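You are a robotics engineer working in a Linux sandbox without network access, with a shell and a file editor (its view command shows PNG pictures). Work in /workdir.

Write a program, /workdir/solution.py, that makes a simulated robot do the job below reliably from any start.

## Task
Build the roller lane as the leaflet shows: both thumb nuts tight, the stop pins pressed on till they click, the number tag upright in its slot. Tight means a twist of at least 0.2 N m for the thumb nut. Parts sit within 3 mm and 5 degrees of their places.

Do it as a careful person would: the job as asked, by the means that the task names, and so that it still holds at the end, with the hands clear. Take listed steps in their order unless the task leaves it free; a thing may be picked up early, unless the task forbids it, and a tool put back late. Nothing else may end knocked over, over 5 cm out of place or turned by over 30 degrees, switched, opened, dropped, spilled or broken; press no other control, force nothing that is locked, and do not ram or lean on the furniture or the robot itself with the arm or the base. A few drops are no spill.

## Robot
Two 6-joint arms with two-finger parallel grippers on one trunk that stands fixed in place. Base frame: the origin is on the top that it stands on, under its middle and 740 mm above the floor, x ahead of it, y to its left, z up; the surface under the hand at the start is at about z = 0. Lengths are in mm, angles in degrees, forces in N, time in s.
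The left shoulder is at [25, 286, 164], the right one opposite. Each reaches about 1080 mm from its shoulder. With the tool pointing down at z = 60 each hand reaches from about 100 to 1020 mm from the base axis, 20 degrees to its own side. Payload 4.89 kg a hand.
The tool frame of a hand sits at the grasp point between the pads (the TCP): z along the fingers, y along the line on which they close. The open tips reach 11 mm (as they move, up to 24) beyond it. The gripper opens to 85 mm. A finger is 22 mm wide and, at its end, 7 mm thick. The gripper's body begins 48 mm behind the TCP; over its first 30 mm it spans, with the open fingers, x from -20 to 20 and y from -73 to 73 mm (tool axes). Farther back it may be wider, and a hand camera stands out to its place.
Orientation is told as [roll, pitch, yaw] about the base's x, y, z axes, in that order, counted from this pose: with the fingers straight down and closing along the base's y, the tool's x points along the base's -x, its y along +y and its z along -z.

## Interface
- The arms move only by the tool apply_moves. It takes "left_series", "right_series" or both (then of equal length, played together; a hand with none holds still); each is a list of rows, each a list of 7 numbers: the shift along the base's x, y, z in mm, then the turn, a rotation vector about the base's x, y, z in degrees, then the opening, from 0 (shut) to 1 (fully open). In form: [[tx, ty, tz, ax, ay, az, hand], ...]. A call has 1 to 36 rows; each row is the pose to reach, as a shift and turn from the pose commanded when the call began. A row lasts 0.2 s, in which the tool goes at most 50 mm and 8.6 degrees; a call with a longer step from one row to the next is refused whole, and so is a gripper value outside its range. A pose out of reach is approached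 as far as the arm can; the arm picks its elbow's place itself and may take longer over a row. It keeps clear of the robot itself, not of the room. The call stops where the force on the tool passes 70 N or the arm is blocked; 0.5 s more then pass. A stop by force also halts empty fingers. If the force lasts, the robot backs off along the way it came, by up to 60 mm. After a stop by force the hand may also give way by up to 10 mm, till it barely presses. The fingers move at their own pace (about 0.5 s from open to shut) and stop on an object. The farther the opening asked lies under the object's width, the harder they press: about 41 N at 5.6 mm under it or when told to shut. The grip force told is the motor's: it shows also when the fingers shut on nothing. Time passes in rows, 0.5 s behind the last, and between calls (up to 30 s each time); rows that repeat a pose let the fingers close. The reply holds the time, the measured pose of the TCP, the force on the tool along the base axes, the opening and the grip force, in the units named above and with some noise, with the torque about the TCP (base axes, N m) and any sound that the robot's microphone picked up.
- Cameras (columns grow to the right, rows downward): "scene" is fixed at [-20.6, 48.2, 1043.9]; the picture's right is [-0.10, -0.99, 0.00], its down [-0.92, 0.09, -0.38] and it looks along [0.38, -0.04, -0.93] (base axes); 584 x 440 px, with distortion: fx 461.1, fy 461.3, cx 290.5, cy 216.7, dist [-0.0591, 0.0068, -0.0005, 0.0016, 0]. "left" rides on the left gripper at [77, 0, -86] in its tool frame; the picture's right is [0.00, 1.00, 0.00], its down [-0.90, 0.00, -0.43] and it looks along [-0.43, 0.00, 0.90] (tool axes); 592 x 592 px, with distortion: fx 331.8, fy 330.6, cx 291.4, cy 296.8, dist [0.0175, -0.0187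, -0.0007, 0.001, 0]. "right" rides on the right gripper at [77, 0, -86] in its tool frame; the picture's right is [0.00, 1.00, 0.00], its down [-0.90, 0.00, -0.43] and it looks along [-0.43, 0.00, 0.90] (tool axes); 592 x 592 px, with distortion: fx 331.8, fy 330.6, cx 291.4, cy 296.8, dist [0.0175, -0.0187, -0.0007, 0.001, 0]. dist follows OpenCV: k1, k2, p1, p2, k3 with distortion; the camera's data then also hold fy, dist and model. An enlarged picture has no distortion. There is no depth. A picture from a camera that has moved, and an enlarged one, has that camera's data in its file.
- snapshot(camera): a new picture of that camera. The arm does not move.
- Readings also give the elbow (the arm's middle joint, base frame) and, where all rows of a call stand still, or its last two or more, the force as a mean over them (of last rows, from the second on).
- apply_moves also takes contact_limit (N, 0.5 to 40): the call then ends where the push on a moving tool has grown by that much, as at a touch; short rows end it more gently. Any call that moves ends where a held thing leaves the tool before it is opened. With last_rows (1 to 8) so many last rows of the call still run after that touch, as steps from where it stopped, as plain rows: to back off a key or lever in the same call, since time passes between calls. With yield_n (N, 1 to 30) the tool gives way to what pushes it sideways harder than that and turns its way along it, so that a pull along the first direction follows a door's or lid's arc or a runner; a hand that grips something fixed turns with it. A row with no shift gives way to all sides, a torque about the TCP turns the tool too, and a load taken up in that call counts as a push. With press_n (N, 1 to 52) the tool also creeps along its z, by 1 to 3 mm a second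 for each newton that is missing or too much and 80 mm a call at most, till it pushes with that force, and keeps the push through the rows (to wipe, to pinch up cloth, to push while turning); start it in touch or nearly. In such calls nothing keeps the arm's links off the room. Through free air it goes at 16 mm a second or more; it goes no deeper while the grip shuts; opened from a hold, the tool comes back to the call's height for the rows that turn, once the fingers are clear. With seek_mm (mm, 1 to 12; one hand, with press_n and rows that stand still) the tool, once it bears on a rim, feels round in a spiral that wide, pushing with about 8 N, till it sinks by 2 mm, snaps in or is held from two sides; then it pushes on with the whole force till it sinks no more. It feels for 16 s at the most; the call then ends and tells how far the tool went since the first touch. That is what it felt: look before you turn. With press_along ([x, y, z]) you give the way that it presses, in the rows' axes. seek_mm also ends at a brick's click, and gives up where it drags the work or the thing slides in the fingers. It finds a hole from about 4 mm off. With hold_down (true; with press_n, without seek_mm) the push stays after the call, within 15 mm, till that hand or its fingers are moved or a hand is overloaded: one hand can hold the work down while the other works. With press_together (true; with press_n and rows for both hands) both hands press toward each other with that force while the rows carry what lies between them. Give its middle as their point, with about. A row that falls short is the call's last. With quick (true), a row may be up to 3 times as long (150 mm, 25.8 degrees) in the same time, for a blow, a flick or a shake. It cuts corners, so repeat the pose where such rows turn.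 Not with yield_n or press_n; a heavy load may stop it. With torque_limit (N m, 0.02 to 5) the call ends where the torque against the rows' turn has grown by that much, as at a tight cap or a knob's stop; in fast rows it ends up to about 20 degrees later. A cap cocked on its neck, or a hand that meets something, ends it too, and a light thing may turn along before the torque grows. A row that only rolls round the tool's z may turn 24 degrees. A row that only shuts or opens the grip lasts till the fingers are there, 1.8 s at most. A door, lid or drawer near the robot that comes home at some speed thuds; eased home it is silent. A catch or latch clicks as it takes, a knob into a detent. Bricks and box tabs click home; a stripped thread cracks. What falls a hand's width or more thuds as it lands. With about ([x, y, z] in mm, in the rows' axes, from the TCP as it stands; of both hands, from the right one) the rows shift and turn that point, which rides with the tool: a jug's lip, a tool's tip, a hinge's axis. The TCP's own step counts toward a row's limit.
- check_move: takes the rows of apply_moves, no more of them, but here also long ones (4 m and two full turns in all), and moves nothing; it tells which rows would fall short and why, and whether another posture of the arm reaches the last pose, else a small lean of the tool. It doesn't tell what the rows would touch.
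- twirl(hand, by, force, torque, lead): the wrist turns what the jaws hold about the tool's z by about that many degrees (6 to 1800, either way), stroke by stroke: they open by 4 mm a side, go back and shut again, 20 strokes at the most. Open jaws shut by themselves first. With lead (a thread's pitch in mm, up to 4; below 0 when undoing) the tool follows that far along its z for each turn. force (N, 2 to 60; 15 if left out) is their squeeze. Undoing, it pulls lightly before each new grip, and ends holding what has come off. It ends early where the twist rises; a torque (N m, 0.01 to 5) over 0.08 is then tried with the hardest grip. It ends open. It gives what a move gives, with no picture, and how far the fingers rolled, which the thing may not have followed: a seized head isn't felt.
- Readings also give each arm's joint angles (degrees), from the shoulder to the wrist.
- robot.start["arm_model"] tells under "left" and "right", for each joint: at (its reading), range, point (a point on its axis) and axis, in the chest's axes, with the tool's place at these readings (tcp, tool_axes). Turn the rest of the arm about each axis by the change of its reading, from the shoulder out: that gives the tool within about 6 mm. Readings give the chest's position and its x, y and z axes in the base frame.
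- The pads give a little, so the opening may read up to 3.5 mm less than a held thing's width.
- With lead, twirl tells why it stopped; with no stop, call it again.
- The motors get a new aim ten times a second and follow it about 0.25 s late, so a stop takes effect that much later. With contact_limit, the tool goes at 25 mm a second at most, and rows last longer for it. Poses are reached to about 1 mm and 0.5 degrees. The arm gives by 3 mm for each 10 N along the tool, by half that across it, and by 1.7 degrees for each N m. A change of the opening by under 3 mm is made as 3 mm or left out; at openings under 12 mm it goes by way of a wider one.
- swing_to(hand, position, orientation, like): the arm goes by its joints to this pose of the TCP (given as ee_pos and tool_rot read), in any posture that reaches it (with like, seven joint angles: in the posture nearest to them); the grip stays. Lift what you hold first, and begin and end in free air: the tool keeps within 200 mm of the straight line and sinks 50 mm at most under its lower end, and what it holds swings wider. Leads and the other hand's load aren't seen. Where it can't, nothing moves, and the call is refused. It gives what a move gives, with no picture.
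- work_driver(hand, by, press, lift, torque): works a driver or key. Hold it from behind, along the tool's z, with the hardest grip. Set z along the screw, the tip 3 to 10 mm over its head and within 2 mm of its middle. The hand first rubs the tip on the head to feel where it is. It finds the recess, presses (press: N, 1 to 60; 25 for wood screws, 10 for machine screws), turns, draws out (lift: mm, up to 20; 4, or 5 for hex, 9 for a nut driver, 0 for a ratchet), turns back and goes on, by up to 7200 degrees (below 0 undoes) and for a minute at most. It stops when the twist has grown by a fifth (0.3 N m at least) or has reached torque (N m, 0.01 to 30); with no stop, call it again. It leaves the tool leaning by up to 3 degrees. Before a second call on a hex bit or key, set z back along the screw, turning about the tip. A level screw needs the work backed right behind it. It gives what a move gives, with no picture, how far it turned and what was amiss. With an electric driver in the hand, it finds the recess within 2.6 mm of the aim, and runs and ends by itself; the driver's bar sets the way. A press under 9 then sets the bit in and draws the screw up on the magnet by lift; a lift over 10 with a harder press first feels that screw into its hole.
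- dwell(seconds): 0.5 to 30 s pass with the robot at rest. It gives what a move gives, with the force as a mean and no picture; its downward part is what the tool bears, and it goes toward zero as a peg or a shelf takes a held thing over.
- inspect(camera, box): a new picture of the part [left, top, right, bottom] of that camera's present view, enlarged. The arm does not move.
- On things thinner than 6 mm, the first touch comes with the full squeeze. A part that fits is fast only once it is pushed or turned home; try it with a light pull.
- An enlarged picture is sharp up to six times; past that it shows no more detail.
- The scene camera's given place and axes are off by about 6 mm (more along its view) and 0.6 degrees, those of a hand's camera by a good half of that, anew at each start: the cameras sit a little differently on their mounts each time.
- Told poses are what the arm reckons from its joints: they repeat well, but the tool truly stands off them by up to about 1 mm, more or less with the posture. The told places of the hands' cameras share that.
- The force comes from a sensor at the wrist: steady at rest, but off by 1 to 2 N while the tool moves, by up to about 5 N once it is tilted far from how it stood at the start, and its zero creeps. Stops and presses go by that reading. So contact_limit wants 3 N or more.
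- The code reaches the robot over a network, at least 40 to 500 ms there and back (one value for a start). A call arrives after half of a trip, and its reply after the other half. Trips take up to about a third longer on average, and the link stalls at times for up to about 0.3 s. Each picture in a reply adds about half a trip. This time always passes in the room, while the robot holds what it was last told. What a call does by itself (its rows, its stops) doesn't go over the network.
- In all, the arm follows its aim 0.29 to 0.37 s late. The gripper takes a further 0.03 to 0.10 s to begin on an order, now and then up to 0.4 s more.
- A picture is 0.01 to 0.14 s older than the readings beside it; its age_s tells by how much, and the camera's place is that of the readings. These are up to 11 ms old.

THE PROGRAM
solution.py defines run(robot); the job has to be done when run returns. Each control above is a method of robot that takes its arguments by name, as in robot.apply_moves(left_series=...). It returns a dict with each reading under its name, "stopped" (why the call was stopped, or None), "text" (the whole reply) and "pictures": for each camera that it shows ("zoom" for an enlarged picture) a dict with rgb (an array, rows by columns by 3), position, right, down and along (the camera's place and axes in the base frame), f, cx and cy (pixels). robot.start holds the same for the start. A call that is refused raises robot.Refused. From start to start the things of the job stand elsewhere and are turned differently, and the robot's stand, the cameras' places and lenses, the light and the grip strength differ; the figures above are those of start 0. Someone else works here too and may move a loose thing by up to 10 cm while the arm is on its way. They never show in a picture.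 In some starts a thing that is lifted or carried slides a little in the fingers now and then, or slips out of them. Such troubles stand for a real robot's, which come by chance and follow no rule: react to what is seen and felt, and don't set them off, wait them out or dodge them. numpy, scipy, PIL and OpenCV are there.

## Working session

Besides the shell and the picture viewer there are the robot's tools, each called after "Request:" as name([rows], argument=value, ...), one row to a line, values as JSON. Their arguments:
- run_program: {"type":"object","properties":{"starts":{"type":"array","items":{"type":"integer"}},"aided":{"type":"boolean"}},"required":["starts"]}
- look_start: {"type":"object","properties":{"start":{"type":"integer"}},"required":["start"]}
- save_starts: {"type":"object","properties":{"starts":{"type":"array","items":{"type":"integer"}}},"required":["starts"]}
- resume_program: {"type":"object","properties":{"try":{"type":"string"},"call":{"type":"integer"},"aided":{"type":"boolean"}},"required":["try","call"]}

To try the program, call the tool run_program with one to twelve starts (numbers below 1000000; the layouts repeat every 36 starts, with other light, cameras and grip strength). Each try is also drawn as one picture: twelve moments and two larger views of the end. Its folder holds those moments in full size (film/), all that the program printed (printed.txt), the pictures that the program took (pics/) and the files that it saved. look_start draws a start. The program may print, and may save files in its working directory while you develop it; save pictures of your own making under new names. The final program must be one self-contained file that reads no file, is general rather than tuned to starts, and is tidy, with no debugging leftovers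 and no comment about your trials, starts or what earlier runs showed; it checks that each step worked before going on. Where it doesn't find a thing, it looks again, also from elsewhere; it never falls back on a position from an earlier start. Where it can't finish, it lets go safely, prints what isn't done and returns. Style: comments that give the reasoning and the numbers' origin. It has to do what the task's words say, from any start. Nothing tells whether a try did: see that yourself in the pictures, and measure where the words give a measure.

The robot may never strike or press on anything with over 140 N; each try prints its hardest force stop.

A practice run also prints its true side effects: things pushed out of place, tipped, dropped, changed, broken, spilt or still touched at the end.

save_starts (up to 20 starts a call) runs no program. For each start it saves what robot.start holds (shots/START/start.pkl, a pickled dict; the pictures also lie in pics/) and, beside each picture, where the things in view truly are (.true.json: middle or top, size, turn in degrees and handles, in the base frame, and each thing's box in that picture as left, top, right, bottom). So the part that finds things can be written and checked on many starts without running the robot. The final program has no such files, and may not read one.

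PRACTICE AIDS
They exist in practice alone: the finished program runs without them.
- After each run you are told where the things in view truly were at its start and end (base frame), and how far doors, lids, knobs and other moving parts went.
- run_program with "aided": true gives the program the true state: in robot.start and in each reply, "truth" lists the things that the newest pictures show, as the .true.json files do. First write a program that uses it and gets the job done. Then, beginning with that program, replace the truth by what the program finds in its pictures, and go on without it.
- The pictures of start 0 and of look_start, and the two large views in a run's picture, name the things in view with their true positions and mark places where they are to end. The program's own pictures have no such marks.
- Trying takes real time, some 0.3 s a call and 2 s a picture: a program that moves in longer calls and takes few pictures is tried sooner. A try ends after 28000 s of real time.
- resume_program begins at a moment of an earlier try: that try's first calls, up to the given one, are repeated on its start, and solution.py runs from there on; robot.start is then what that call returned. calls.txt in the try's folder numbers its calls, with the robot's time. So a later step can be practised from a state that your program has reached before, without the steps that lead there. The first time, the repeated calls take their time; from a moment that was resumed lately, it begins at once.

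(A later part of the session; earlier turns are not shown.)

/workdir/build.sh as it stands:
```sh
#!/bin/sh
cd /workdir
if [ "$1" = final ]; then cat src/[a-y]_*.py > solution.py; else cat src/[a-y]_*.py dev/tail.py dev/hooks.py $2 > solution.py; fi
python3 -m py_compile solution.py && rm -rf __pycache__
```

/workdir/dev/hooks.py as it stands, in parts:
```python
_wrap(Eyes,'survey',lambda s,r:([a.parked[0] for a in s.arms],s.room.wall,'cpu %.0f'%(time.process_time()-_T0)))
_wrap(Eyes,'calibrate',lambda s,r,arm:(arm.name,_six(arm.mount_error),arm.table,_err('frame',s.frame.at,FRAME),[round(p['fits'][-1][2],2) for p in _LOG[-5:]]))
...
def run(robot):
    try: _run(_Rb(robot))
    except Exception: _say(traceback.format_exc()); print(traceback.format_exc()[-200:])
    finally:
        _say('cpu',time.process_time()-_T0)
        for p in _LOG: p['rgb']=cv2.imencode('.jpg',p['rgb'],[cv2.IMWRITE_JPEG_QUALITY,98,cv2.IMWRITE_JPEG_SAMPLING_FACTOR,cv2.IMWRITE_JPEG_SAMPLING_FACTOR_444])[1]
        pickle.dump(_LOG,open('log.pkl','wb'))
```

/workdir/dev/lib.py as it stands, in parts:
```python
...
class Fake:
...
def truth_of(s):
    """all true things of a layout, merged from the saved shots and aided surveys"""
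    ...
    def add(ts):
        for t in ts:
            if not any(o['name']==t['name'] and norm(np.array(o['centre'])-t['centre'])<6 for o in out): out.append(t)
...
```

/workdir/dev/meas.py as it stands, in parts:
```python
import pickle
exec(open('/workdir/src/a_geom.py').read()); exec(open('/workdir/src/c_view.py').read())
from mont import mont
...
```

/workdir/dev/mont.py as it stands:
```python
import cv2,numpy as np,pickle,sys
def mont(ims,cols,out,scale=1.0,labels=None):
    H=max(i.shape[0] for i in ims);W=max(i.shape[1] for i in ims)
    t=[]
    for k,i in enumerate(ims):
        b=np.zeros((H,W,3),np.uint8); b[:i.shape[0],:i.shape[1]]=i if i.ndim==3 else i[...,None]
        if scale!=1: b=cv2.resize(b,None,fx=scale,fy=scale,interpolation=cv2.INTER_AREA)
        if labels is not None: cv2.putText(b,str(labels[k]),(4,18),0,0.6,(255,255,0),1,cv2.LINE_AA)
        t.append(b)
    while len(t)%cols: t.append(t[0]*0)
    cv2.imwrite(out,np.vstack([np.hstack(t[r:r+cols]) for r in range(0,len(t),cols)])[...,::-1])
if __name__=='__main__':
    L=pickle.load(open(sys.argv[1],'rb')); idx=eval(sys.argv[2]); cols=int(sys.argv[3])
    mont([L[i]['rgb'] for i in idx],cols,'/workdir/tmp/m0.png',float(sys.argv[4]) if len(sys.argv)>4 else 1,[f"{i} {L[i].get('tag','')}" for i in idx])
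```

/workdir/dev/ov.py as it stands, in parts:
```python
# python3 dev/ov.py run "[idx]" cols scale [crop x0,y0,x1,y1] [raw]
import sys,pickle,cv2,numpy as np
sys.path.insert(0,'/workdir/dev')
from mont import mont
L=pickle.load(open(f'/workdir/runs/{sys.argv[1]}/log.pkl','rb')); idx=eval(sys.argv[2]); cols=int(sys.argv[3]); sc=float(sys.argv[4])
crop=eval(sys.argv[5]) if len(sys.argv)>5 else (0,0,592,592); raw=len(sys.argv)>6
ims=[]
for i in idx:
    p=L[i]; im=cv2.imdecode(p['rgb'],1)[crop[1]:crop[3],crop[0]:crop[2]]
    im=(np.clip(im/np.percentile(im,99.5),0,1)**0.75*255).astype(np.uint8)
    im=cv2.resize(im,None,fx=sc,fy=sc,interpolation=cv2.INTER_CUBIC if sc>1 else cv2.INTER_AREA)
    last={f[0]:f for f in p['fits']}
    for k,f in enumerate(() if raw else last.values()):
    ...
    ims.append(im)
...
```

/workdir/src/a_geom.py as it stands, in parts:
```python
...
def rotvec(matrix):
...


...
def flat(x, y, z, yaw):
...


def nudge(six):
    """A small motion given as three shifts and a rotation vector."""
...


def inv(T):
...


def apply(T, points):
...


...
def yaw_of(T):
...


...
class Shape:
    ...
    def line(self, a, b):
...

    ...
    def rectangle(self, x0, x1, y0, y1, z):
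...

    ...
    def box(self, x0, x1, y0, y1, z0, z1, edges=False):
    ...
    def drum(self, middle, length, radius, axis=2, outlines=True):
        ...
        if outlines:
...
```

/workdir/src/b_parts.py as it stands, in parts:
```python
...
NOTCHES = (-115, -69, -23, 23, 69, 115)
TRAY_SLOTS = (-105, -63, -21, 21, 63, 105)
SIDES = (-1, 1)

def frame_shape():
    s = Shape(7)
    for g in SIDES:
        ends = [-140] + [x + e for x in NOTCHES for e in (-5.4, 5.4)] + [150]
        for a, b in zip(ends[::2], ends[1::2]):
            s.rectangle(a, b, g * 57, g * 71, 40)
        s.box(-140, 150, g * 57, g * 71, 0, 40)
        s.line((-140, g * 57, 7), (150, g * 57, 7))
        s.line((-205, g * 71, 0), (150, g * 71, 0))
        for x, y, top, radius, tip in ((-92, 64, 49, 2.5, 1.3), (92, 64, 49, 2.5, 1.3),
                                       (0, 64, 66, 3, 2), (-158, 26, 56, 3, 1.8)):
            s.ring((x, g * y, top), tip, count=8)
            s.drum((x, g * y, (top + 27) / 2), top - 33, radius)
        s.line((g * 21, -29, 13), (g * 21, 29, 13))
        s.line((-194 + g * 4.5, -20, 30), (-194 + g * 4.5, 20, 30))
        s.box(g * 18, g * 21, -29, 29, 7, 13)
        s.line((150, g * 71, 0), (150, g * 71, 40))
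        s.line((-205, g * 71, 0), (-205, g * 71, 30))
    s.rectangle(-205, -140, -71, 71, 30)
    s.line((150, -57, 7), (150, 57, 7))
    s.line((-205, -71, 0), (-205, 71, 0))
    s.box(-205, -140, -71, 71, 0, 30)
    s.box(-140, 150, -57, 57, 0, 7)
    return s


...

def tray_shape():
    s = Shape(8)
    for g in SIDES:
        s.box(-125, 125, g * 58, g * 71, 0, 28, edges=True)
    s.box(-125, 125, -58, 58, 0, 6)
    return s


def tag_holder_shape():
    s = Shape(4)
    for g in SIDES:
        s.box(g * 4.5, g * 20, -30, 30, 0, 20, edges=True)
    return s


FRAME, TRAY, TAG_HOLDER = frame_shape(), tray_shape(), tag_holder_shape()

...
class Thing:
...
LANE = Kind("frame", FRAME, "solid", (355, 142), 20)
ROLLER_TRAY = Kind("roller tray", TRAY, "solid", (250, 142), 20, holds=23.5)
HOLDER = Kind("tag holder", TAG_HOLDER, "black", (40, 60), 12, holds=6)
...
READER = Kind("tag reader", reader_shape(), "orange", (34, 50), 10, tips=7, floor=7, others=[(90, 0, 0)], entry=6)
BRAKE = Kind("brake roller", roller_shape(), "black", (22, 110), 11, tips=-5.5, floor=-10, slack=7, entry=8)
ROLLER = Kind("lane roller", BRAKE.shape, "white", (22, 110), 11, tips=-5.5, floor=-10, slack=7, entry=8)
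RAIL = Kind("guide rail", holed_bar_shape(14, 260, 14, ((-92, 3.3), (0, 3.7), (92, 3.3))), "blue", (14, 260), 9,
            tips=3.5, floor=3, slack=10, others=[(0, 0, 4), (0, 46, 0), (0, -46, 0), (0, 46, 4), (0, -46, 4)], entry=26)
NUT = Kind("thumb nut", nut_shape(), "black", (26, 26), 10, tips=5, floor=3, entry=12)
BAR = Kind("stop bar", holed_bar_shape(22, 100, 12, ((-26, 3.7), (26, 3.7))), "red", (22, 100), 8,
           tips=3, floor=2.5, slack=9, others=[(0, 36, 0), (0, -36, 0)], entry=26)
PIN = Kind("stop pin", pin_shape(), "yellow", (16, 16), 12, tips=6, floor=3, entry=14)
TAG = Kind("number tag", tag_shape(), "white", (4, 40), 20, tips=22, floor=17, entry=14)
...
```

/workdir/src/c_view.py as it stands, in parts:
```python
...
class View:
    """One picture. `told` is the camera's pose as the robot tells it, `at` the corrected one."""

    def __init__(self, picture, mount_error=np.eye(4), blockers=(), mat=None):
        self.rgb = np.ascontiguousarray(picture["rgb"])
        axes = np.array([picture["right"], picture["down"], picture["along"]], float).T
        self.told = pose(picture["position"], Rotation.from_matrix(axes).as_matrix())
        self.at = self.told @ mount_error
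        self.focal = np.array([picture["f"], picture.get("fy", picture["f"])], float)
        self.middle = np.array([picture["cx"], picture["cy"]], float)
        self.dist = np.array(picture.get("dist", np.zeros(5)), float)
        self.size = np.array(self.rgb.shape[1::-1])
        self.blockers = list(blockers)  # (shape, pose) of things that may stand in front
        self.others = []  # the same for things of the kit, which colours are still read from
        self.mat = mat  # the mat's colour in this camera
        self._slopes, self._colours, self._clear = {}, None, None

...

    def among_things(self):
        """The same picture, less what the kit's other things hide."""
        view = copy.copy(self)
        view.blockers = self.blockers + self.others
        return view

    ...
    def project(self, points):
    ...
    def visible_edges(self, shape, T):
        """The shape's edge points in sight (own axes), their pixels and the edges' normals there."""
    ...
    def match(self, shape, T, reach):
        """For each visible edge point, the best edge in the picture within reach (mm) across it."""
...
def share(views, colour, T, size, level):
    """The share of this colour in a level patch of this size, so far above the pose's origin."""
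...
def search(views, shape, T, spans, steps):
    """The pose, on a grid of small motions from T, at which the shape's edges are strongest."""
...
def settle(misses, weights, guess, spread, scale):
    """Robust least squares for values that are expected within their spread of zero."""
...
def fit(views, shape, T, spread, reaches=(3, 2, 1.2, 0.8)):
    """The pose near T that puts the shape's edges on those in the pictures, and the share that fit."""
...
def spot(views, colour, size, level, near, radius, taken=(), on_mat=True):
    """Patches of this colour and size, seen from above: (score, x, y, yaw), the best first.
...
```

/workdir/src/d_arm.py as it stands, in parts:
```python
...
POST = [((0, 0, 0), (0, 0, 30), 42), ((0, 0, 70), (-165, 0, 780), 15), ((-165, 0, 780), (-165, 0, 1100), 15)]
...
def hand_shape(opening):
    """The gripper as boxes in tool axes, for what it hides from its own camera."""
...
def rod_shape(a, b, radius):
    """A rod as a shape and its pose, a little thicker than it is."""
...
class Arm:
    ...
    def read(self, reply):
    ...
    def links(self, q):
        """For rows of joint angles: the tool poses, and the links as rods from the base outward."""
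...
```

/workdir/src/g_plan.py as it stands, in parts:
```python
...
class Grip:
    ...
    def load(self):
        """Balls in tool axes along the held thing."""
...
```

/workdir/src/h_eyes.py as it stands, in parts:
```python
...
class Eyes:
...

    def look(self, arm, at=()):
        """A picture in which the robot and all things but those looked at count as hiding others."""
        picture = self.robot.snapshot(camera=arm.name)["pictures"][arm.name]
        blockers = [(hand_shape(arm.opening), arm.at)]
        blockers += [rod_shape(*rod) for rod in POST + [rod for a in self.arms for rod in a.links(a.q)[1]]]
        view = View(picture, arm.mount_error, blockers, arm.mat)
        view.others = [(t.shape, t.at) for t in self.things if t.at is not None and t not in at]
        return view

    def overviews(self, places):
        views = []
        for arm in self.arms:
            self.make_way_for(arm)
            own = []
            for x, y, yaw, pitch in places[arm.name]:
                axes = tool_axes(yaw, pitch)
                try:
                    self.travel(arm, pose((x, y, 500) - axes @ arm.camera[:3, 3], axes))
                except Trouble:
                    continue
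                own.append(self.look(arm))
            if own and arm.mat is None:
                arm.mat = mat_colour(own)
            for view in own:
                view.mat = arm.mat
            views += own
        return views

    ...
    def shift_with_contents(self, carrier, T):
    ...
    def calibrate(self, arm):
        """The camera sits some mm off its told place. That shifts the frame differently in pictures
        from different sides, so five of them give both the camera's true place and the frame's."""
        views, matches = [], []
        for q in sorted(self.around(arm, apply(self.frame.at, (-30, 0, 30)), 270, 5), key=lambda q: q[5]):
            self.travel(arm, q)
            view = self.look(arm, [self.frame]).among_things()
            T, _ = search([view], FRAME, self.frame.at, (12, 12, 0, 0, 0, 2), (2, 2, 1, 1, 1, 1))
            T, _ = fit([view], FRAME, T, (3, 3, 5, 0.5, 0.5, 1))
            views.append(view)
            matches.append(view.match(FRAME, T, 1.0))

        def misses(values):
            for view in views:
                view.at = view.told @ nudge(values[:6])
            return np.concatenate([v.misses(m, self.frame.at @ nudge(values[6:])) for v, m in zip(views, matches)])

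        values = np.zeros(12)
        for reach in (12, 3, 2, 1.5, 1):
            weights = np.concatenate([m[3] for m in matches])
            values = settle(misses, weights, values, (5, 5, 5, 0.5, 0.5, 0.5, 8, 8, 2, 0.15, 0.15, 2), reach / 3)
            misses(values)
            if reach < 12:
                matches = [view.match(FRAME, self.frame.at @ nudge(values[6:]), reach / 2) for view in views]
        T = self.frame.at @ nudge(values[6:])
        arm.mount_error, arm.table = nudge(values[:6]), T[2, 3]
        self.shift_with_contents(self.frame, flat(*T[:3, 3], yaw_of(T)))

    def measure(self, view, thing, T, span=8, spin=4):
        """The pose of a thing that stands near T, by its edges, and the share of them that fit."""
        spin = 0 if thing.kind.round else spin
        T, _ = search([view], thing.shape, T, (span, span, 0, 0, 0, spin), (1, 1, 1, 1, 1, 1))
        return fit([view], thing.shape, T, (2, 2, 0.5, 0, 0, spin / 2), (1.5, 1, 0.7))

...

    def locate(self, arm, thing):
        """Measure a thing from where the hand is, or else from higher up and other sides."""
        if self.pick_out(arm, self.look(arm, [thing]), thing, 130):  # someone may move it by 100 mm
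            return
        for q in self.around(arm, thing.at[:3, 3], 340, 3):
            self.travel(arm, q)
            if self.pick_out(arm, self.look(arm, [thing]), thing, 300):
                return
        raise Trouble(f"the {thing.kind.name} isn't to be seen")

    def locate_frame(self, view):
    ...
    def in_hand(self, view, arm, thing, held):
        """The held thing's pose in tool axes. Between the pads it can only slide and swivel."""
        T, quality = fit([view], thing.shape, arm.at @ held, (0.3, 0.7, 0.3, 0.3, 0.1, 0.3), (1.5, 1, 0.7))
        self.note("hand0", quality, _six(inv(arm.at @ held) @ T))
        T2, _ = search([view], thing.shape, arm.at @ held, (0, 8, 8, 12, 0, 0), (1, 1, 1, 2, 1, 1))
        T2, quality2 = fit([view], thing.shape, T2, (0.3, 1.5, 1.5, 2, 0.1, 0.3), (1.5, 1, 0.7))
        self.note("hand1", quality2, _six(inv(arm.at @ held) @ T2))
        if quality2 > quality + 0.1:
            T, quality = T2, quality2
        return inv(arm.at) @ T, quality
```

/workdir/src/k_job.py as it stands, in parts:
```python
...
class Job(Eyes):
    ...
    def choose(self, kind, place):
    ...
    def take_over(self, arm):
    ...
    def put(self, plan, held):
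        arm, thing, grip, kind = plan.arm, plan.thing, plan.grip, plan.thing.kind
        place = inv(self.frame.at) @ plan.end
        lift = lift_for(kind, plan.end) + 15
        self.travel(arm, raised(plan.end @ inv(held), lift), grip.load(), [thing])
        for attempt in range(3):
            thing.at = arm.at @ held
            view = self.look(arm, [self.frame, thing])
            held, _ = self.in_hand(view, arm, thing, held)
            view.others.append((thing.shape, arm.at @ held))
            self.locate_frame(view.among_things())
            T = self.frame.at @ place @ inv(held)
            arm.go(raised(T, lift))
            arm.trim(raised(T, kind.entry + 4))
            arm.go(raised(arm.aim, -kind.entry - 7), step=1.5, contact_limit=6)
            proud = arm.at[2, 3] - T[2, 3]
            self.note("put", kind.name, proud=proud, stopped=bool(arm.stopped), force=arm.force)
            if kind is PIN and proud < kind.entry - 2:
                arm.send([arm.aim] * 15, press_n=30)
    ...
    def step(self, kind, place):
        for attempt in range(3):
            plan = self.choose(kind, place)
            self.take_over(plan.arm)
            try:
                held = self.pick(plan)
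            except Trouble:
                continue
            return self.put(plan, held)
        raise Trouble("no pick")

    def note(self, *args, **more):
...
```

```bash
cd /workdir; for s in 1 2 3 4 8; do echo "--- $s"; grep -v '^  File\|^    \|Traceback' runs/015_start$s/notes.txt | cut -c1-150 | grep -v 'hand0\|hand1\|locate_frame'; done
```

```text
--- 1
  [19 36s] survey [np.float64(-165.0), np.float64(-165.0)] 735.0 cpu 16
  [19 36s] choose ===== tag reader right cost 0.48 tilt 0
  [31 77s] calibrate right [-2.47 -0.78 -1.05 -0.09 -0.15  0.08] -1.11 err [-0.4  0.8 -2.6] [0.9, 0.81, 0.83, 0.81, 0.83]
  [34 86s] recognise tag reader quality=0.91 colour=1.0
  [34 86s] locate #12 tag reader err [-0.8  1.  -1.7]
  [44 99s] pick opening 33.9 [ 0.    0.22 -0.51  0.1   0.4   0.02]
  [47 105s] in_hand #13 0.96 [-0.27 -0.33  0.09  0.29 -0.01 -0.07] err [ 0.4  0.8 -1.1]
  [51 111s] put tag reader proud=5.06 stopped=True force=[0.2 0.2 0.6]
  [53 112s] in_hand #14 0.88 [-0.26 -0.05  0.13  0.24 -0.01 -0.04] err [ 0.6  0.5 -1. ]
  [60 122s] put tag reader proud=5.36 stopped=True force=[0.  0.3 1.4]
  [62 124s] in_hand #15 0.89 [-0.24  0.07 -0.03  0.1  -0.01 -0.  ] err [ 0.1  0.6 -1.3]
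  [69 133s] put tag reader proud=4.62 stopped=True force=[0.4 0.1 0.7]
  [70 135s] put TROUBLE it doesn't go in
<run_path>.Trouble: it doesn't go in

cpu 18.88
--- 2
  [19 39s] survey [np.float64(-40.0), np.float64(-165.0)] 730.0 cpu 16
  [19 39s] choose ===== tag reader right cost 1.11 tilt 10
  [30 78s] calibrate right [ 0.39  3.04 -0.24 -0.33  0.12  0.14] -0.28 err [-1.1  0.7 -1.8] [0.9, 0.83, 0.75, 0.87, 0.85]
  [33 86s] recognise tag reader quality=0.8 colour=1.0
  [33 86s] locate #12 tag reader err [-0.9 -0.3 -0.8]
  [43 102s] pick opening 33.8 [ 0.    0.13 -0.64  0.   -0.2   0.03]
  [45 104s] in_hand #13 0.94 [-0.05 -0.22  0.02  0.09  0.   -0.05] err [-0.7  0.4 -0.8]
  [52 115s] put tag reader proud=9.07 stopped=True force=[-0.6 -0.5  1.4]
  [54 117s] in_hand #14 0.96 [-0.02  0.08 -3.13  0.58  0.   -0.03] err [-0.8  0.1 -1.1]
  [61 128s] put tag reader proud=5.98 stopped=True force=[-0.1 -0.7 -0.4]
  [63 129s] in_hand #15 0.91 [-0.03  0.08  0.02  0.    0.   -0.06] err [-0.8  0.7 -0.9]
  [70 140s] put tag reader proud=5.88 stopped=True force=[ 0.5 -0.7  0.6]
  [71 142s] put TROUBLE it doesn't go in
<run_path>.Trouble: it doesn't go in

cpu 18.32
--- 3
  [20 39s] survey [np.float64(-165.0), np.float64(-165.0)] 740.0 cpu 18
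  [20 39s] choose ===== tag reader right cost 0.39 tilt 0
  [32 80s] calibrate right [-0.19  3.26  5.94  0.22 -0.1  -0.04] 2.56 err [-0.6 -0.5  1.1] [0.31, 0.29, 0.35, 0.35, 0.4]
  [35 88s] recognise tag reader quality=0.77 colour=1.0
  [35 88s] locate #12 tag reader err [-1.7  1.6  2.2]
  [45 102s] pick opening 34.0 [-0.   -0.5   0.35 -0.2   0.2   0.18]
  [47 106s] in_hand #13 0.71 [-0.66  1.27  0.79  3.17 -0.   -0.23] err [1.3 0.6 3.5]
  [54 114s] put tag reader proud=9.54 stopped=True force=[ 0.  -0.2  0.2]
  [56 116s] in_hand #14 0.74 [-0.63 -0.28  2.12  1.55  0.   -0.35] err [1.2 0.9 5. ]
  [63 125s] put tag reader proud=10.92 stopped=True force=[0.1 0.2 1. ]
  [65 126s] in_hand #15 0.85 [-0.03 -0.06  0.92  1.43  0.   -0.09] err [0.3 0.9 6.5]
  [72 135s] put tag reader proud=10.62 stopped=True force=[0.2 0.8 1.1]
  [73 136s] put TROUBLE it doesn't go in
<run_path>.Trouble: it doesn't go in

cpu 20.62
--- 4
  [19 44s] survey [np.float64(-60.0), np.float64(-165.0)] 730.0 cpu 16
  [19 44s] choose ===== tag reader right cost 1.6 tilt 10
  [30 85s] calibrate right [ 0.34 -0.55 -3.47  0.14 -0.08  0.25] -1.22 err [-0.4  0.1 -2.7] [0.87, 0.72, 0.49, 0.87, 0.72]
  [33 94s] recognise tag reader quality=0.86 colour=1.0
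  [33 94s] locate #12 tag reader err [-0.1  0.2 -2.2]
  [43 112s] pick opening 34.0 [-0.   -0.42 -0.32 -0.1  -0.3  -0.06]
  [46 120s] in_hand #13 0.82 [0.44 0.73 0.29 0.12 0.01 0.09] err [-0.6 -0.4 -1.3]
  [53 133s] put tag reader proud=-0.37 stopped=True force=[-0.8  0.4 -0.6]
  [56 138s] choose ===== brake roller right cost 2.36 tilt 10
  [58 143s] recognise brake roller quality=0.87 colour=1.0
  [58 143s] locate #14 brake roller err [-2.9  1.  -1.8]
  [68 161s] pick opening 21.6 [ 0.    0.38 -0.24  0.    0.    0.2 ]
  [70 165s] in_hand #15 0.85 [-0.37  2.09  1.49  2.93  0.   -0.11] err [-1.4 -1.  -0.7]
  [77 178s] put brake roller proud=4.34 stopped=True force=[-0.7  0.4 -0.6]
  [79 180s] in_hand #16 0.69 [-0.57 -0.15 -0.02 -0.04  0.    0.2 ] err [-0.8 -0.8 -0.2]
  [86 192s] put brake roller proud=4.17 stopped=True force=[-0.8  0.3 -1.8]
  [88 194s] in_hand #17 0.78 [ 0.27  0.16  0.01 -0.01  0.    0.18] err [-0.7 -1.2 -0.4]
  [95 207s] put brake roller proud=4.44 stopped=True force=[-1.4  0.3 -0.2]
  [96 208s] put TROUBLE it doesn't go in
<run_path>.Trouble: it doesn't go in

cpu 19.36
--- 8
  [20 48s] survey [np.float64(-165.0), np.float64(-165.0)] 735.0 cpu 17
  [20 48s] choose ===== tag reader left cost 10.43 tilt 40
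  [34 106s] calibrate left [ 2.58  1.65 -5.59  0.19  0.09 -0.19] 0.5 err [ 1.8  0.4 -1. ] [0.69, 0.41, 0.85, 0.46, 0.88]
  [36 112s] recognise tag reader quality=0.99 colour=1.0
  [36 112s] locate #12 tag reader err [ 1.2 -0.9  0. ]
  [46 131s] pick opening 50.0 [ 0.1  -0.   -0.42 -0.08 -0.1  -0.01]
  [48 135s] in_hand #13 0.81 [-0.17 -3.07  6.63 -0.7  -0.01  0.03] err [ 3.2 -2.   7.5]
  [55 147s] put tag reader proud=8.8 stopped=True force=[ 0.1 -1.9  4. ]
  [57 149s] in_hand #14 0.73 [-0.4   0.78  4.02  2.34 -0.01  0.05] err [ 2.7 -2.5  9.8]
  [64 161s] put tag reader proud=10.92 stopped=True force=[ 0.5 -1.2  4. ]
  [66 163s] in_hand #15 0.69 [ 0.5  -0.48  0.15  0.04  0.01 -0.12] err [ 2.6 -2.4  7.3]
  [73 175s] put tag reader proud=10.65 stopped=True force=[ 0.6 -0.1  2.9]
  [74 177s] put TROUBLE it doesn't go in
<run_path>.Trouble: it doesn't go in

cpu 19.95
```

```bash
cd /workdir && for s in 1 2 3 4 5 6 7 8; do echo "--- $s"; grep 'locate_frame\|calibrate' runs/015_start$s/notes.txt | cut -c1-150; done; python3 dev/ov.py 015_start1 "[13,8]" 2 1.1; cp tmp/m0.png tmp/m1.png;  python3 dev/ov.py 015_start3 "[7,8,9,13]" 4 0.65 "(0,0,592,450)"
```

```text
--- 1
  [31 77s] calibrate right [-2.47 -0.78 -1.05 -0.09 -0.15  0.08] -1.11 err [-0.4  0.8 -2.6] [0.9, 0.81, 0.83, 0.81, 0.83]
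  [47 105s] locate_frame 0.68 [312.   -48.69  -1.12] -89.31
  [53 112s] locate_frame 0.69 [311.91 -48.59  -0.98] -89.32
  [62 124s] locate_frame 0.66 [311.77 -48.65  -0.97] -89.31
--- 2
  [30 78s] calibrate right [ 0.39  3.04 -0.24 -0.33  0.12  0.14] -0.28 err [-1.1  0.7 -1.8] [0.9, 0.83, 0.75, 0.87, 0.85]
  [45 104s] locate_frame 0.77 [ 296.08 -321.93   -0.35] -88.55
  [54 117s] locate_frame 0.77 [ 295.86 -321.97   -0.45] -88.52
  [63 129s] locate_frame 0.8 [ 296.07 -321.71   -0.23] -88.49
--- 3
  [32 80s] calibrate right [-0.19  3.26  5.94  0.22 -0.1  -0.04] 2.56 err [-0.6 -0.5  1.1] [0.31, 0.29, 0.35, 0.35, 0.4]
  [47 106s] locate_frame 0.45 [293.72  79.2    2.42] -84.74
  [56 116s] locate_frame 0.46 [294.15  81.68   3.5 ] -84.73
  [65 126s] locate_frame 0.47 [294.37  80.78   4.47] -84.83
--- 4
  [30 85s] calibrate right [ 0.34 -0.55 -3.47  0.14 -0.08  0.25] -1.22 err [-0.4  0.1 -2.7] [0.87, 0.72, 0.49, 0.87, 0.72]
  [46 120s] locate_frame 0.7 [ 134.63 -222.5    -1.28] 160.13
  [70 165s] locate_frame 0.73 [ 134.56 -222.52   -1.2 ] 160.05
  [79 180s] locate_frame 0.69 [ 134.56 -222.61   -1.05] 160.1
  [88 194s] locate_frame 0.71 [ 134.88 -222.34   -1.11] 160.03
--- 5
  [30 84s] calibrate right [ 1.15 -0.92  4.58  0.04  0.49  0.13] -0.63 err [ 0.5 -0.7 -2.1] [0.85, 0.69, 0.8, 0.78, 0.69]
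  [45 113s] locate_frame 0.7 [ 158.21 -186.59   -0.7 ] 167.74
  [51 123s] locate_frame 0.69 [ 158.07 -186.57   -0.62] 167.75
  [60 138s] locate_frame 0.7 [ 158.01 -186.42   -0.68] 167.73
--- 6
  [31 78s] calibrate right [ 0.28 -0.1  -6.63 -0.03  0.08 -0.03] -0.78 err [ 0.8 -0.2 -2.3] [0.89, 0.45, 0.87, 0.44, 0.82]
  [46 105s] locate_frame 0.73 [215.33 -36.47  -0.82] -105.8
  [55 117s] locate_frame 0.72 [215.47 -36.46  -0.93] -105.79
  [64 129s] locate_frame 0.71 [215.45 -36.62  -0.76] -105.78
--- 7
  [32 78s] calibrate right [ 1.64  4.49 -1.97  0.11 -0.    0.14] -0.78 err [-0.1  0.2 -2.3] [0.9, 0.81, 0.88, 0.87, 0.81]
  [47 101s] locate_frame 0.7 [327.85  67.53  -0.87] -89.24
  [52 107s] locate_frame 0.71 [327.84  67.5   -0.88] -89.21
  [61 118s] locate_frame 0.71 [327.96  67.87  -0.79] -89.2
--- 8
  [34 106s] calibrate left [ 2.58  1.65 -5.59  0.19  0.09 -0.19] 0.5 err [ 1.8  0.4 -1. ] [0.69, 0.41, 0.85, 0.46, 0.88]
  [48 135s] locate_frame 0.9 [276.14  51.51   0.6 ] -87.09
  [57 149s] locate_frame 0.87 [275.93  51.58   0.68] -87.09
  [66 163s] locate_frame 0.89 [276.1   51.62   0.81] -87.09
```

View /workdir/tmp/m1.png

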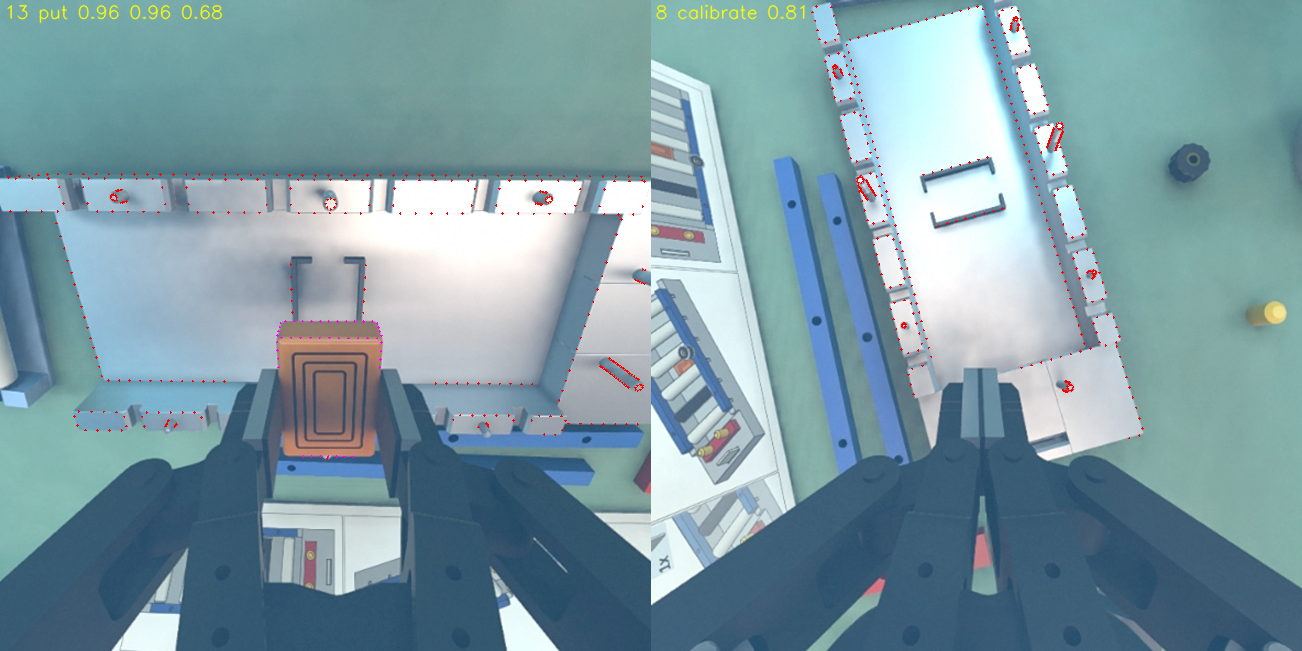

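View /workdir/tmp/m0.png

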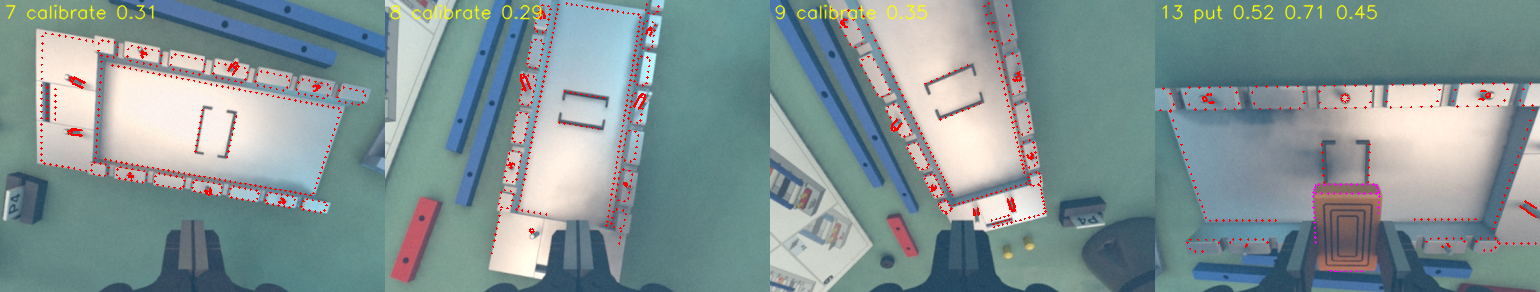

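```bash
cd /workdir && python3 - <<'E'
exec(open('/workdir/dev/lib.py').read())
S={}
for s in range(36):
    for t in truth_of(s):
        if t['name'] in('lane frame','tag reader','lane roller','brake roller','guide rail','stop bar','number tag','thumb nut','stop pin','tag holder','roller holder'): S.setdefault(t['name'],{}).setdefault(tuple(t['size']),set()).add(s)
for k,v in S.items(): print(k,{a:len(b) for a,b in v.items()})
for s in range(8):
    p=Fake(s).start['pictures']['right']; print(s,p['f'],p['fy'],p['cx'],p['cy'],p['dist'],p['rgb'].shape)
E
python3 dev/ov.py 015_start3 "[7,13]" 2 1.2 "(0,0,592,450)"
```

```text
lane frame {(355.0, 142.0, 66.0): 36}
tag reader {(34.0, 50.0, 15.0): 35}
lane roller {(22.0, 138.0, 22.0): 36}
brake roller {(22.0, 138.0, 22.0): 36}
guide rail {(260.0, 14.0, 14.0): 36}
stop bar {(22.0, 100.0, 12.0): 36}
number tag {(40.0, 4.0, 36.0): 35}
thumb nut {(26.0, 26.0, 17.0): 35}
stop pin {(16.0, 16.0, 22.0): 36}
roller holder {(250.0, 142.0, 28.0): 6}
tag holder {(40.0, 60.0, 20.0): 4}
0 331.8 330.6 291.4 296.8 [ 0.0175 -0.0187 -0.0007  0.001   0.    ] (592, 592, 3)
1 331.8 330.6 291.4 296.8 [ 0.0175 -0.0187 -0.0007  0.001   0.    ] (592, 592, 3)
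2 331.8 330.6 291.4 296.8 [ 0.0175 -0.0187 -0.0007  0.001   0.    ] (592, 592, 3)
3 331.8 330.6 291.4 296.8 [ 0.0175 -0.0187 -0.0007  0.001   0.    ] (592, 592, 3)
4 331.8 330.6 291.4 296.8 [ 0.0175 -0.0187 -0.0007  0.001   0.    ] (592, 592, 3)
5 331.8 330.6 291.4 296.8 [ 0.0175 -0.0187 -0.0007  0.001   0.    ] (592, 592, 3)
6 331.8 330.6 291.4 296.8 [ 0.0175 -0.0187 -0.0007  0.001   0.    ] (592, 592, 3)
7 331.8 330.6 291.4 296.8 [ 0.0175 -0.0187 -0.0007  0.001   0.    ] (592, 592, 3)
```

View /workdir/tmp/m0.png

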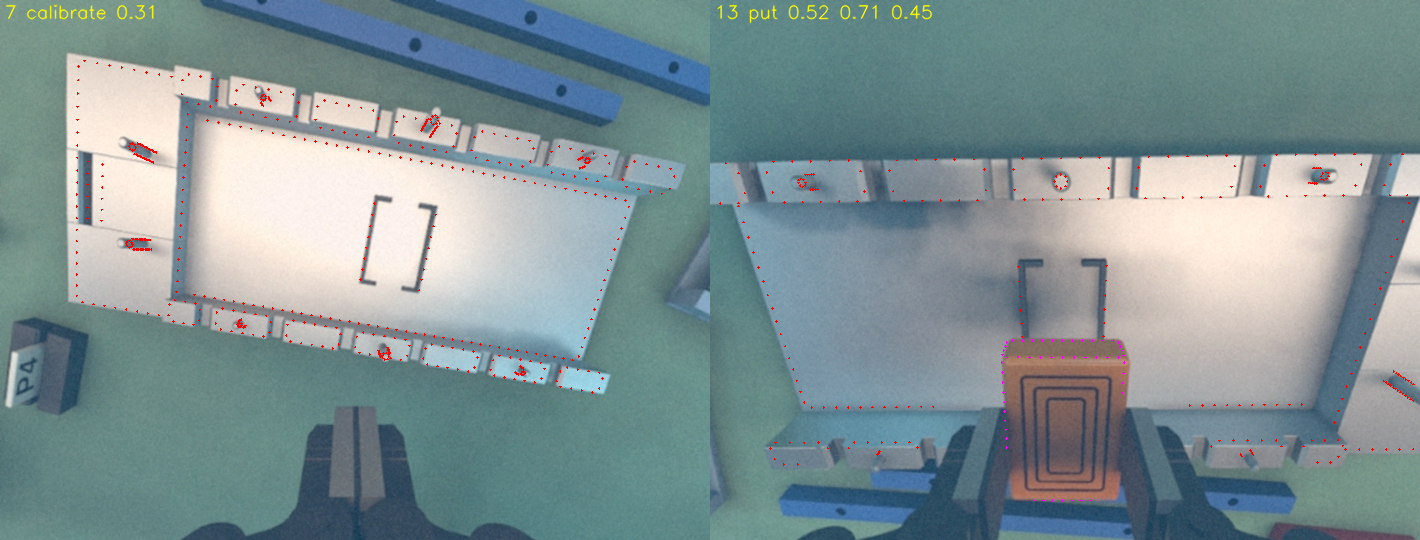

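```bash
cd /workdir && cat >> dev/lib.py <<'E'
KINDS={k.name:k for k in (LANE,ROLLER_TRAY,HOLDER,READER,BRAKE,ROLLER,RAIL,NUT,BAR,PIN,TAG)}
def _six(T): return np.r_[T[:3,3],rotvec(T)]
np.set_printoptions(precision=2,suppress=True,linewidth=200)
def load_log(run):
    L=pickle.load(open(f'/workdir/runs/{run}/log.pkl','rb'))
    for p in L: p['rgb']=cv2.imdecode(p['rgb'],1)
    return L
_A=[Arm(Fake(0),'left'),Arm(Fake(0),'right')]
def view_of(p,without=(),mount=None):
    rods=POST+_A[0].links(p['q'][0])[1]+_A[1].links(p['q'][1])[1]
    v=View(p,p['mount'] if mount is None else mount,[(hand_shape(p['opening']),p['tool'])]+[rod_shape(*r) for r in rods],p['mat'])
    v.others=[(KINDS[n].shape,T) for k,(n,T,_) in enumerate(p['things']) if T is not None and n not in without and k not in without]
    return v
E
cat > dev/t12.py <<'E'
exec(open('/workdir/dev/lib.py').read())
for s in range(1,9):
    L=load_log(f'015_start{s}'); ps=[p for p in L if p['tag']=='calibrate']; F=[T for n,T,_ in ps[0]['things'] if n=='frame'][0]
    views=[view_of(p,['frame']).among_things() for p in ps]; matches=[]; qs=[]; t0=time.time()
    for v in views:
        T,_=search([v],FRAME,F,(15,15,16,0,0,2),(3,3,4,1,1,1)); T,q=fit([v],FRAME,T,(4,4,6,0.5,0.5,1)); qs.append(q); matches.append(v.match(FRAME,T,1.0))
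    m0=matches; f0=views[0].focal.copy()
    for fs in (0,2):
        def misses(values):
            for view in views: view.at = view.told @ nudge(values[:6]); view.focal=f0*(1+values[12]/100)
            return np.concatenate([v.misses(m, F @ nudge(values[6:])) for v, m in zip(views, matches)])
        values=np.zeros(13); matches=m0
        for reach in (30,10,3,2,1.5,1):
            weights = np.concatenate([m[3] for m in matches])
            values = settle(misses, weights, values, (5, 5, 8, 0.5, 0.5, 0.5, 8, 8, 1, 0.15, 0.15, 2,fs), reach / 3)
            r=misses(values)
            if reach < 10: matches = [view.match(FRAME, F @ nudge(values[6:]), reach / 2) for view in views]
        print(s,np.array(qs),values[:6],'z',values[8:11],'f',values[12].round(2),np.median(abs(r)).round(3),'%.1fs'%(time.time()-t0))
E
python3 dev/t12.py
```

```text
1 [0.9  0.82 0.83 0.81 0.83] [-2.47 -0.69 -1.27 -0.09 -0.14  0.07] z [-0.86 -0.01  0.05] f 0.0 0.162 2.9s
1 [0.9  0.82 0.83 0.81 0.83] [-2.47 -0.67 -0.39 -0.09 -0.14  0.03] z [-0.82 -0.01  0.05] f -0.37 0.167 3.5s
2 [0.89 0.83 0.75 0.87 0.85] [ 0.39  3.06 -0.3  -0.33  0.12  0.14] z [-0.22 -0.05  0.03] f 0.0 0.209 2.3s
2 [0.89 0.83 0.75 0.87 0.85] [ 0.41  3.06  0.61 -0.34  0.13  0.1 ] z [-0.18 -0.05  0.02] f -0.38 0.205 2.8s
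3 [0.88 0.8  0.85 0.84 0.74] [-1.14  0.19 12.61  0.1  -0.1  -0.06] z [-0.87 -0.    0.03] f 0.0 0.194 2.4s
3 [0.88 0.8  0.85 0.84 0.74] [-1.17  0.18 11.99  0.1  -0.09 -0.05] z [-0.91 -0.    0.03] f 0.29 0.193 2.9s
4 [0.87 0.73 0.75 0.87 0.73] [ 0.31 -0.49 -3.66  0.14 -0.08  0.25] z [-1.02  0.04 -0.04] f 0.0 0.211 2.4s
4 [0.87 0.73 0.75 0.87 0.73] [ 0.32 -0.49 -3.33  0.14 -0.08  0.25] z [-1.01  0.04 -0.04] f -0.13 0.214 2.7s
5 [0.85 0.67 0.8  0.79 0.7 ] [ 1.16 -0.87  4.53  0.04  0.49  0.12] z [-0.55  0.01  0.04] f 0.0 0.261 2.2s
5 [0.85 0.67 0.8  0.79 0.7 ] [ 1.15 -0.86  4.58  0.04  0.49  0.12] z [-0.55  0.01  0.04] f -0.02 0.259 2.5s
6 [0.89 0.83 0.87 0.84 0.82] [ 0.26 -0.06 -6.85 -0.03  0.09 -0.03] z [-0.58 -0.01  0.02] f 0.0 0.164 2.3s
6 [0.89 0.83 0.87 0.84 0.82] [ 0.29 -0.14 -5.15 -0.05  0.07  0.01] z [-0.46 -0.01  0.02] f -0.71 0.16 2.8s
7 [0.89 0.81 0.88 0.87 0.82] [ 1.63  4.55 -2.17  0.11 -0.    0.14] z [-0.57 -0.01  0.07] f 0.0 0.176 1.8s
7 [0.89 0.81 0.88 0.87 0.82] [ 1.65  4.57 -1.84  0.11 -0.01  0.13] z [-0.54 -0.01  0.07] f -0.14 0.177 2.1s
8 [0.7  0.7  0.86 0.76 0.88] [ 2.59  1.61 -5.57  0.18  0.09 -0.19] z [0.45 0.02 0.02] f 0.0 0.188 2.1s
8 [0.7  0.7  0.86 0.76 0.88] [ 2.6   1.6  -5.34  0.18  0.09 -0.19] z [0.47 0.02 0.02] f -0.1 0.187 2.5s
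```

```bash
cd /workdir && cat > dev/t13.py <<'E'
exec(open('/workdir/dev/lib.py').read())
L=load_log('014_start0'); ims=[]
for i in (15,19,25):
    p=L[i]; F=[T for n,T,_ in p['things'] if n=='roller tray'][0].copy(); F[2,3]=p['table']
    v=view_of(p,['roller tray']); w=v.among_things()
    T,_=search([w],TRAY,F,(15,15,0,0,0,3),(1.5,1.5,1,1,1,1)); T,q=fit([w],TRAY,T,(2,2,.5,0,0,1)); print(q,_six(inv(F)@T))
    im=v.rgb.copy()
    for u in w.visible_edges(TRAY,T)[1]: cv2.circle(im,tuple(int(x) for x in u.round()),1,(255,0,0),-1)
    ims.append(cv2.resize(im[60:420],None,fx=1.2,fy=1.2))
    if i==25:
        x,y=np.meshgrid(np.arange(-140,140,.4),np.arange(-85,85,.4)); px=v.project(apply(T,np.stack([x,y,28+0*x],-1))).astype(np.float32); ims.append(cv2.remap(v.rgb,px,None,cv2.INTER_CUBIC))
mont(ims,2,'/workdir/tmp/m0.png')
E
python3 dev/t13.py
```

```text
0.5988190406990879 [ 0.88 -0.44 -0.53  0.    0.   -0.49]
0.63697245811327 [ 0.95  0.54 -0.12  0.    0.   -0.6 ]
0.6100644698682102 [ 1.13  0.17 -0.07  0.    0.   -0.65]
```

View /workdir/tmp/m0.png

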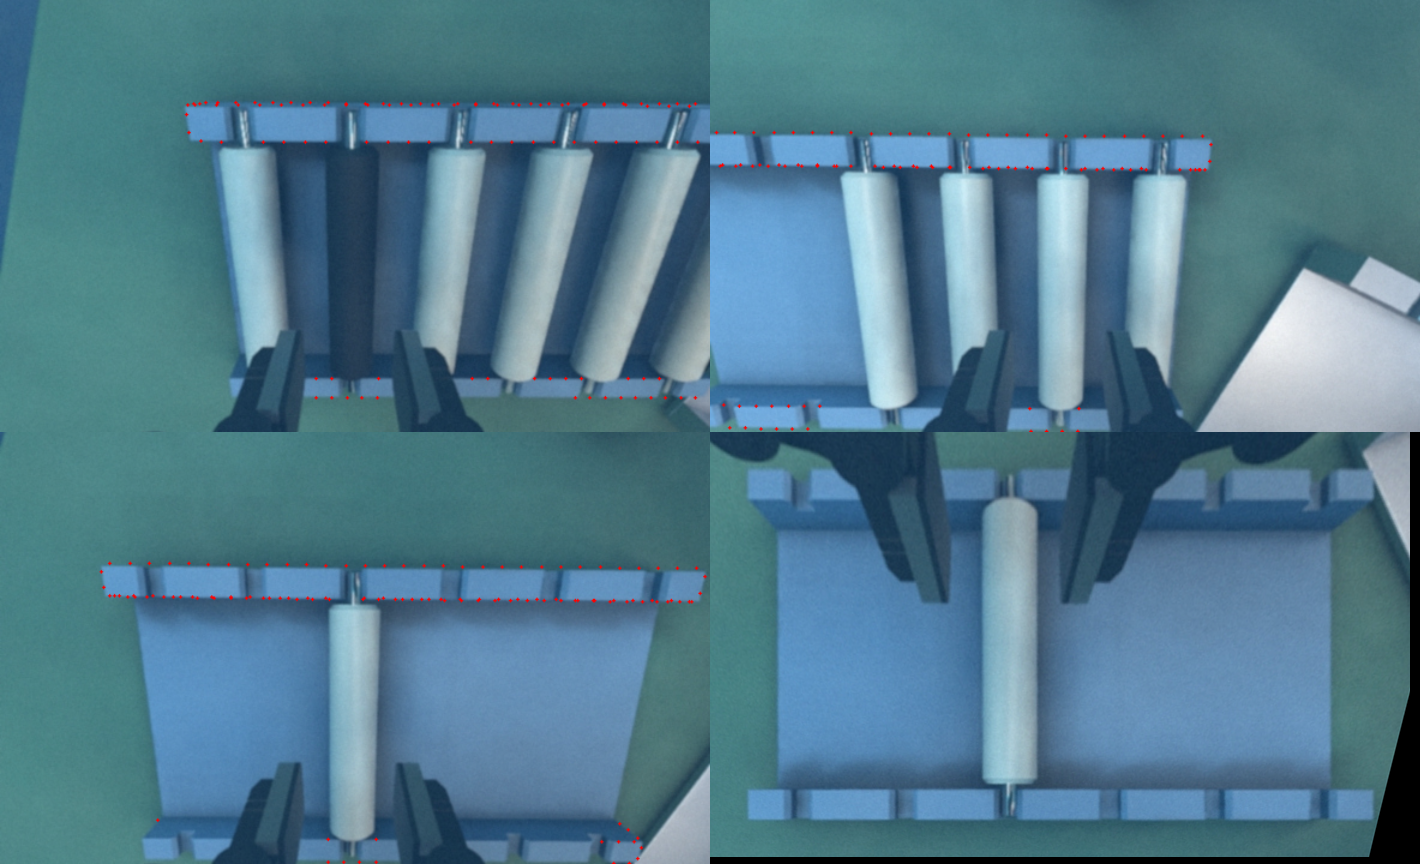

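```bash
cd /workdir && python3 - <<'E'
p='src/b_parts.py'; s=open(p).read()
s=s.replace('''def frame_shape():
    s = Shape(7)
    for g in SIDES:
        ends = [-140] + [x + e for x in NOTCHES for e in (-5.4, 5.4)] + [150]
        for a, b in zip(ends[::2], ends[1::2]):
            s.rectangle(a, b, g * 57, g * 71, 40)
        s.box(-140, 150, g * 57, g * 71, 0, 40)
        s.line((-140, g * 57, 7), (150, g * 57, 7))
        s.line((-205, g * 71, 0), (150, g * 71, 0))
''','''def trough_shape(first, last, notches, inner, floor, top):
    """A floor between two notched walls, as both the frame and the roller tray have."""
    s = Shape(7)
    ends = [first] + [x + e for x in notches for e in (-5.4, 5.4)] + [last]
    for g in SIDES:
        for a, b in zip(ends[::2], ends[1::2]):
            s.rectangle(a, b, g * inner, g * 71, top)
        s.box(first, last, g * inner, g * 71, 0, top)
        s.line((first, g * 71, 0), (last, g * 71, 0))
        s.line((last, g * 71, 0), (last, g * 71, top))
    s.rectangle(first, last, -inner, inner, floor)
    s.box(first, last, -inner, inner, 0, floor)
    return s


def frame_shape():
    s = trough_shape(-140, 150, NOTCHES, 57, 7, 40)
    for g in SIDES:
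        s.line((-205, g * 71, 0), (-140, g * 71, 0))
''')
s=s.replace("s.drum((x, g * y, (top + 27) / 2), top - 33, radius)","s.drum((x, g * y, (top + 30) / 2), top - 30, radius)")
s=s.replace("        s.line((150, g * 71, 0), (150, g * 71, 40))\n","").replace("    s.line((150, -57, 7), (150, 57, 7))\n","").replace("    s.box(-140, 150, -57, 57, 0, 7)\n","")
a=s.index("def tray_shape"); b=s.index("def tag_holder_shape"); s=s[:a]+s[b:]
s=s.replace("frame_shape(), tray_shape(), tag","frame_shape(), trough_shape(-125, 125, TRAY_SLOTS, 58, 6, 28), tag")
open(p,'w').write(s)

p='src/h_eyes.py'; s=open(p).read()
s=s.replace("""(12, 12, 0, 0, 0, 2), (2, 2, 1, 1, 1, 1))
            T, _ = fit([view], FRAME, T, (3, 3, 5, 0.5, 0.5, 1))""","""(15, 15, 20, 0, 0, 2), (3, 3, 4, 1, 1, 1))
            T, _ = fit([view], FRAME, T, (4, 4, 6, 0.5, 0.5, 1))""")
s=s.replace("for reach in (12, 3, 2, 1.5, 1):","for reach in (30, 10, 3, 2, 1.5, 1):").replace("if reach < 12:","if reach < 10:").replace("(5, 5, 5, 0.5, 0.5, 0.5, 8, 8, 2, 0.15","(4, 4, 8, 0.5, 0.5, 0.5, 8, 8, 1, 0.15")
a=s.index("    def measure(self"); b=s.index("    def locate(self")
s=s[:a]+'''    def measure(self, view, thing, T, span, spin):
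        """The pose of a thing that stands near T, by its edges, and the share of them that fit."""
        spin = 0 if thing.kind.round else spin
        view = view.among_things(but=thing)
        T, _ = search([view], thing.shape, T, (span, span, 0, 0, 0, spin), (1, 1, 1, 1, 1, 1))
        return fit([view], thing.shape, T, (2, 2, 0.5, 0, 0, spin / 2), (1.5, 1, 0.7))

    def recognise(self, view, thing, T, span, spin):
        """Take the thing to stand near T if both its edges and its colour are there."""
        kind = thing.kind
        T, quality = self.measure(view, thing, T, span, spin)
        colour = share([view], kind.colour, T, np.multiply(kind.size, 0.7), thing.shape.high[2])
        self.note("recognise", kind.name, quality=quality, colour=colour)
        if quality < 0.3 or colour < 0.2:
            return False
        self.shift_with_contents(thing, T)
        return True

    def pick_out(self, arm, view, thing, radius):
        """Find a thing in one picture: where it was, or else by its colour within this radius."""
        kind = thing.kind
        if thing.carrier:
            return self.pick_out(arm, view, thing.carrier, radius) and self.recognise(view, thing, thing.at, 5, 2)
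        height = arm.table + kind.rest
        if self.recognise(view, thing, flat(*thing.at[:2, 3], height, yaw_of(thing.at)), 12, 6):
            return True
        taken = [t for t in self.things if thing not in (t, t.carrier)]
        found = spot([view], kind.colour, kind.size, kind.level, thing.at[:3, 3], radius, taken)
        return any(self.recognise(view, thing, flat(x, y, height, yaw), 6, 6) for _, x, y, yaw in itertools.islice(found, 3))

'''+s[b:]
s=s.replace("def look(self, arm, at=()):\n        \"\"\"A picture in which the robot and all things but those looked at count as hiding others.\"\"\"","def look(self, arm):")
s=s.replace("""        view = View(picture, arm.mount_error, blockers, arm.mat)
        view.others = [(t.shape, t.at) for t in self.things if t.at is not None and t not in at]
        return view
""","""        return View(picture, arm.mount_error, blockers, arm.mat, self.things)
""")
s=s.replace("self.look(arm, [thing])","self.look(arm)").replace("self.look(arm, [self.frame]).among_things()","self.look(arm).among_things(but=self.frame)")
s=s.replace("""        T, quality = fit([view], thing.shape, arm.at @ held, (0.3""","""        T, quality = fit([view], thing.shape, arm.at @ held, (0.3""")
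open(p,'w').write(s)

p='src/c_view.py'; s=open(p).read()
s=s.replace("blockers=(), mat=None):","blockers=(), mat=None, things=()):")
s=s.replace("""        self.others = []  # the same for things of the kit, which colours are still read from
""","""        self.things = things  # the kit
""")
s=s.replace("def among_things(self):","def among_things(self, but):").replace("self.blockers + self.others","self.blockers + [(t.shape, t.at) for t in self.things if t is not but]")
open(p,'w').write(s)

p='src/k_job.py'; s=open(p).read()
s=s.replace("self.look(arm, [self.frame, thing])","self.look(arm)")
s=s.replace("""            view.others.append((thing.shape, arm.at @ held))
            self.locate_frame(view.among_things())""","""            thing.at = arm.at @ held
            self.locate_frame(view)""")
s=s.replace("""            self.take_over(plan.arm)
            try:""","""            if plan.arm.table is None:
                self.take_over(plan.arm)
                plan = self.choose(kind, place)
            self.take_over(plan.arm)
            try:""")
open(p,'w').write(s)
p='dev/lib.py'; s=open(p).read()
a=s.index("    v.others=")
s=s[:a]+"""    v.things=[Thing(KINDS[n],T) for n,T,_ in p['things']]
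    return v
"""
open(p,'w').write(s)
p='dev/hooks.py'; s=open(p).read()
s=s.replace("print(traceback.format_exc()[-200:])","print(traceback.format_exc().strip().split('\\n')[-1])").replace("[a.parked[0] for","[int(a.parked[0]) for")
open(p,'w').write(s)
E
./build.sh
```

```text
(no output)
```

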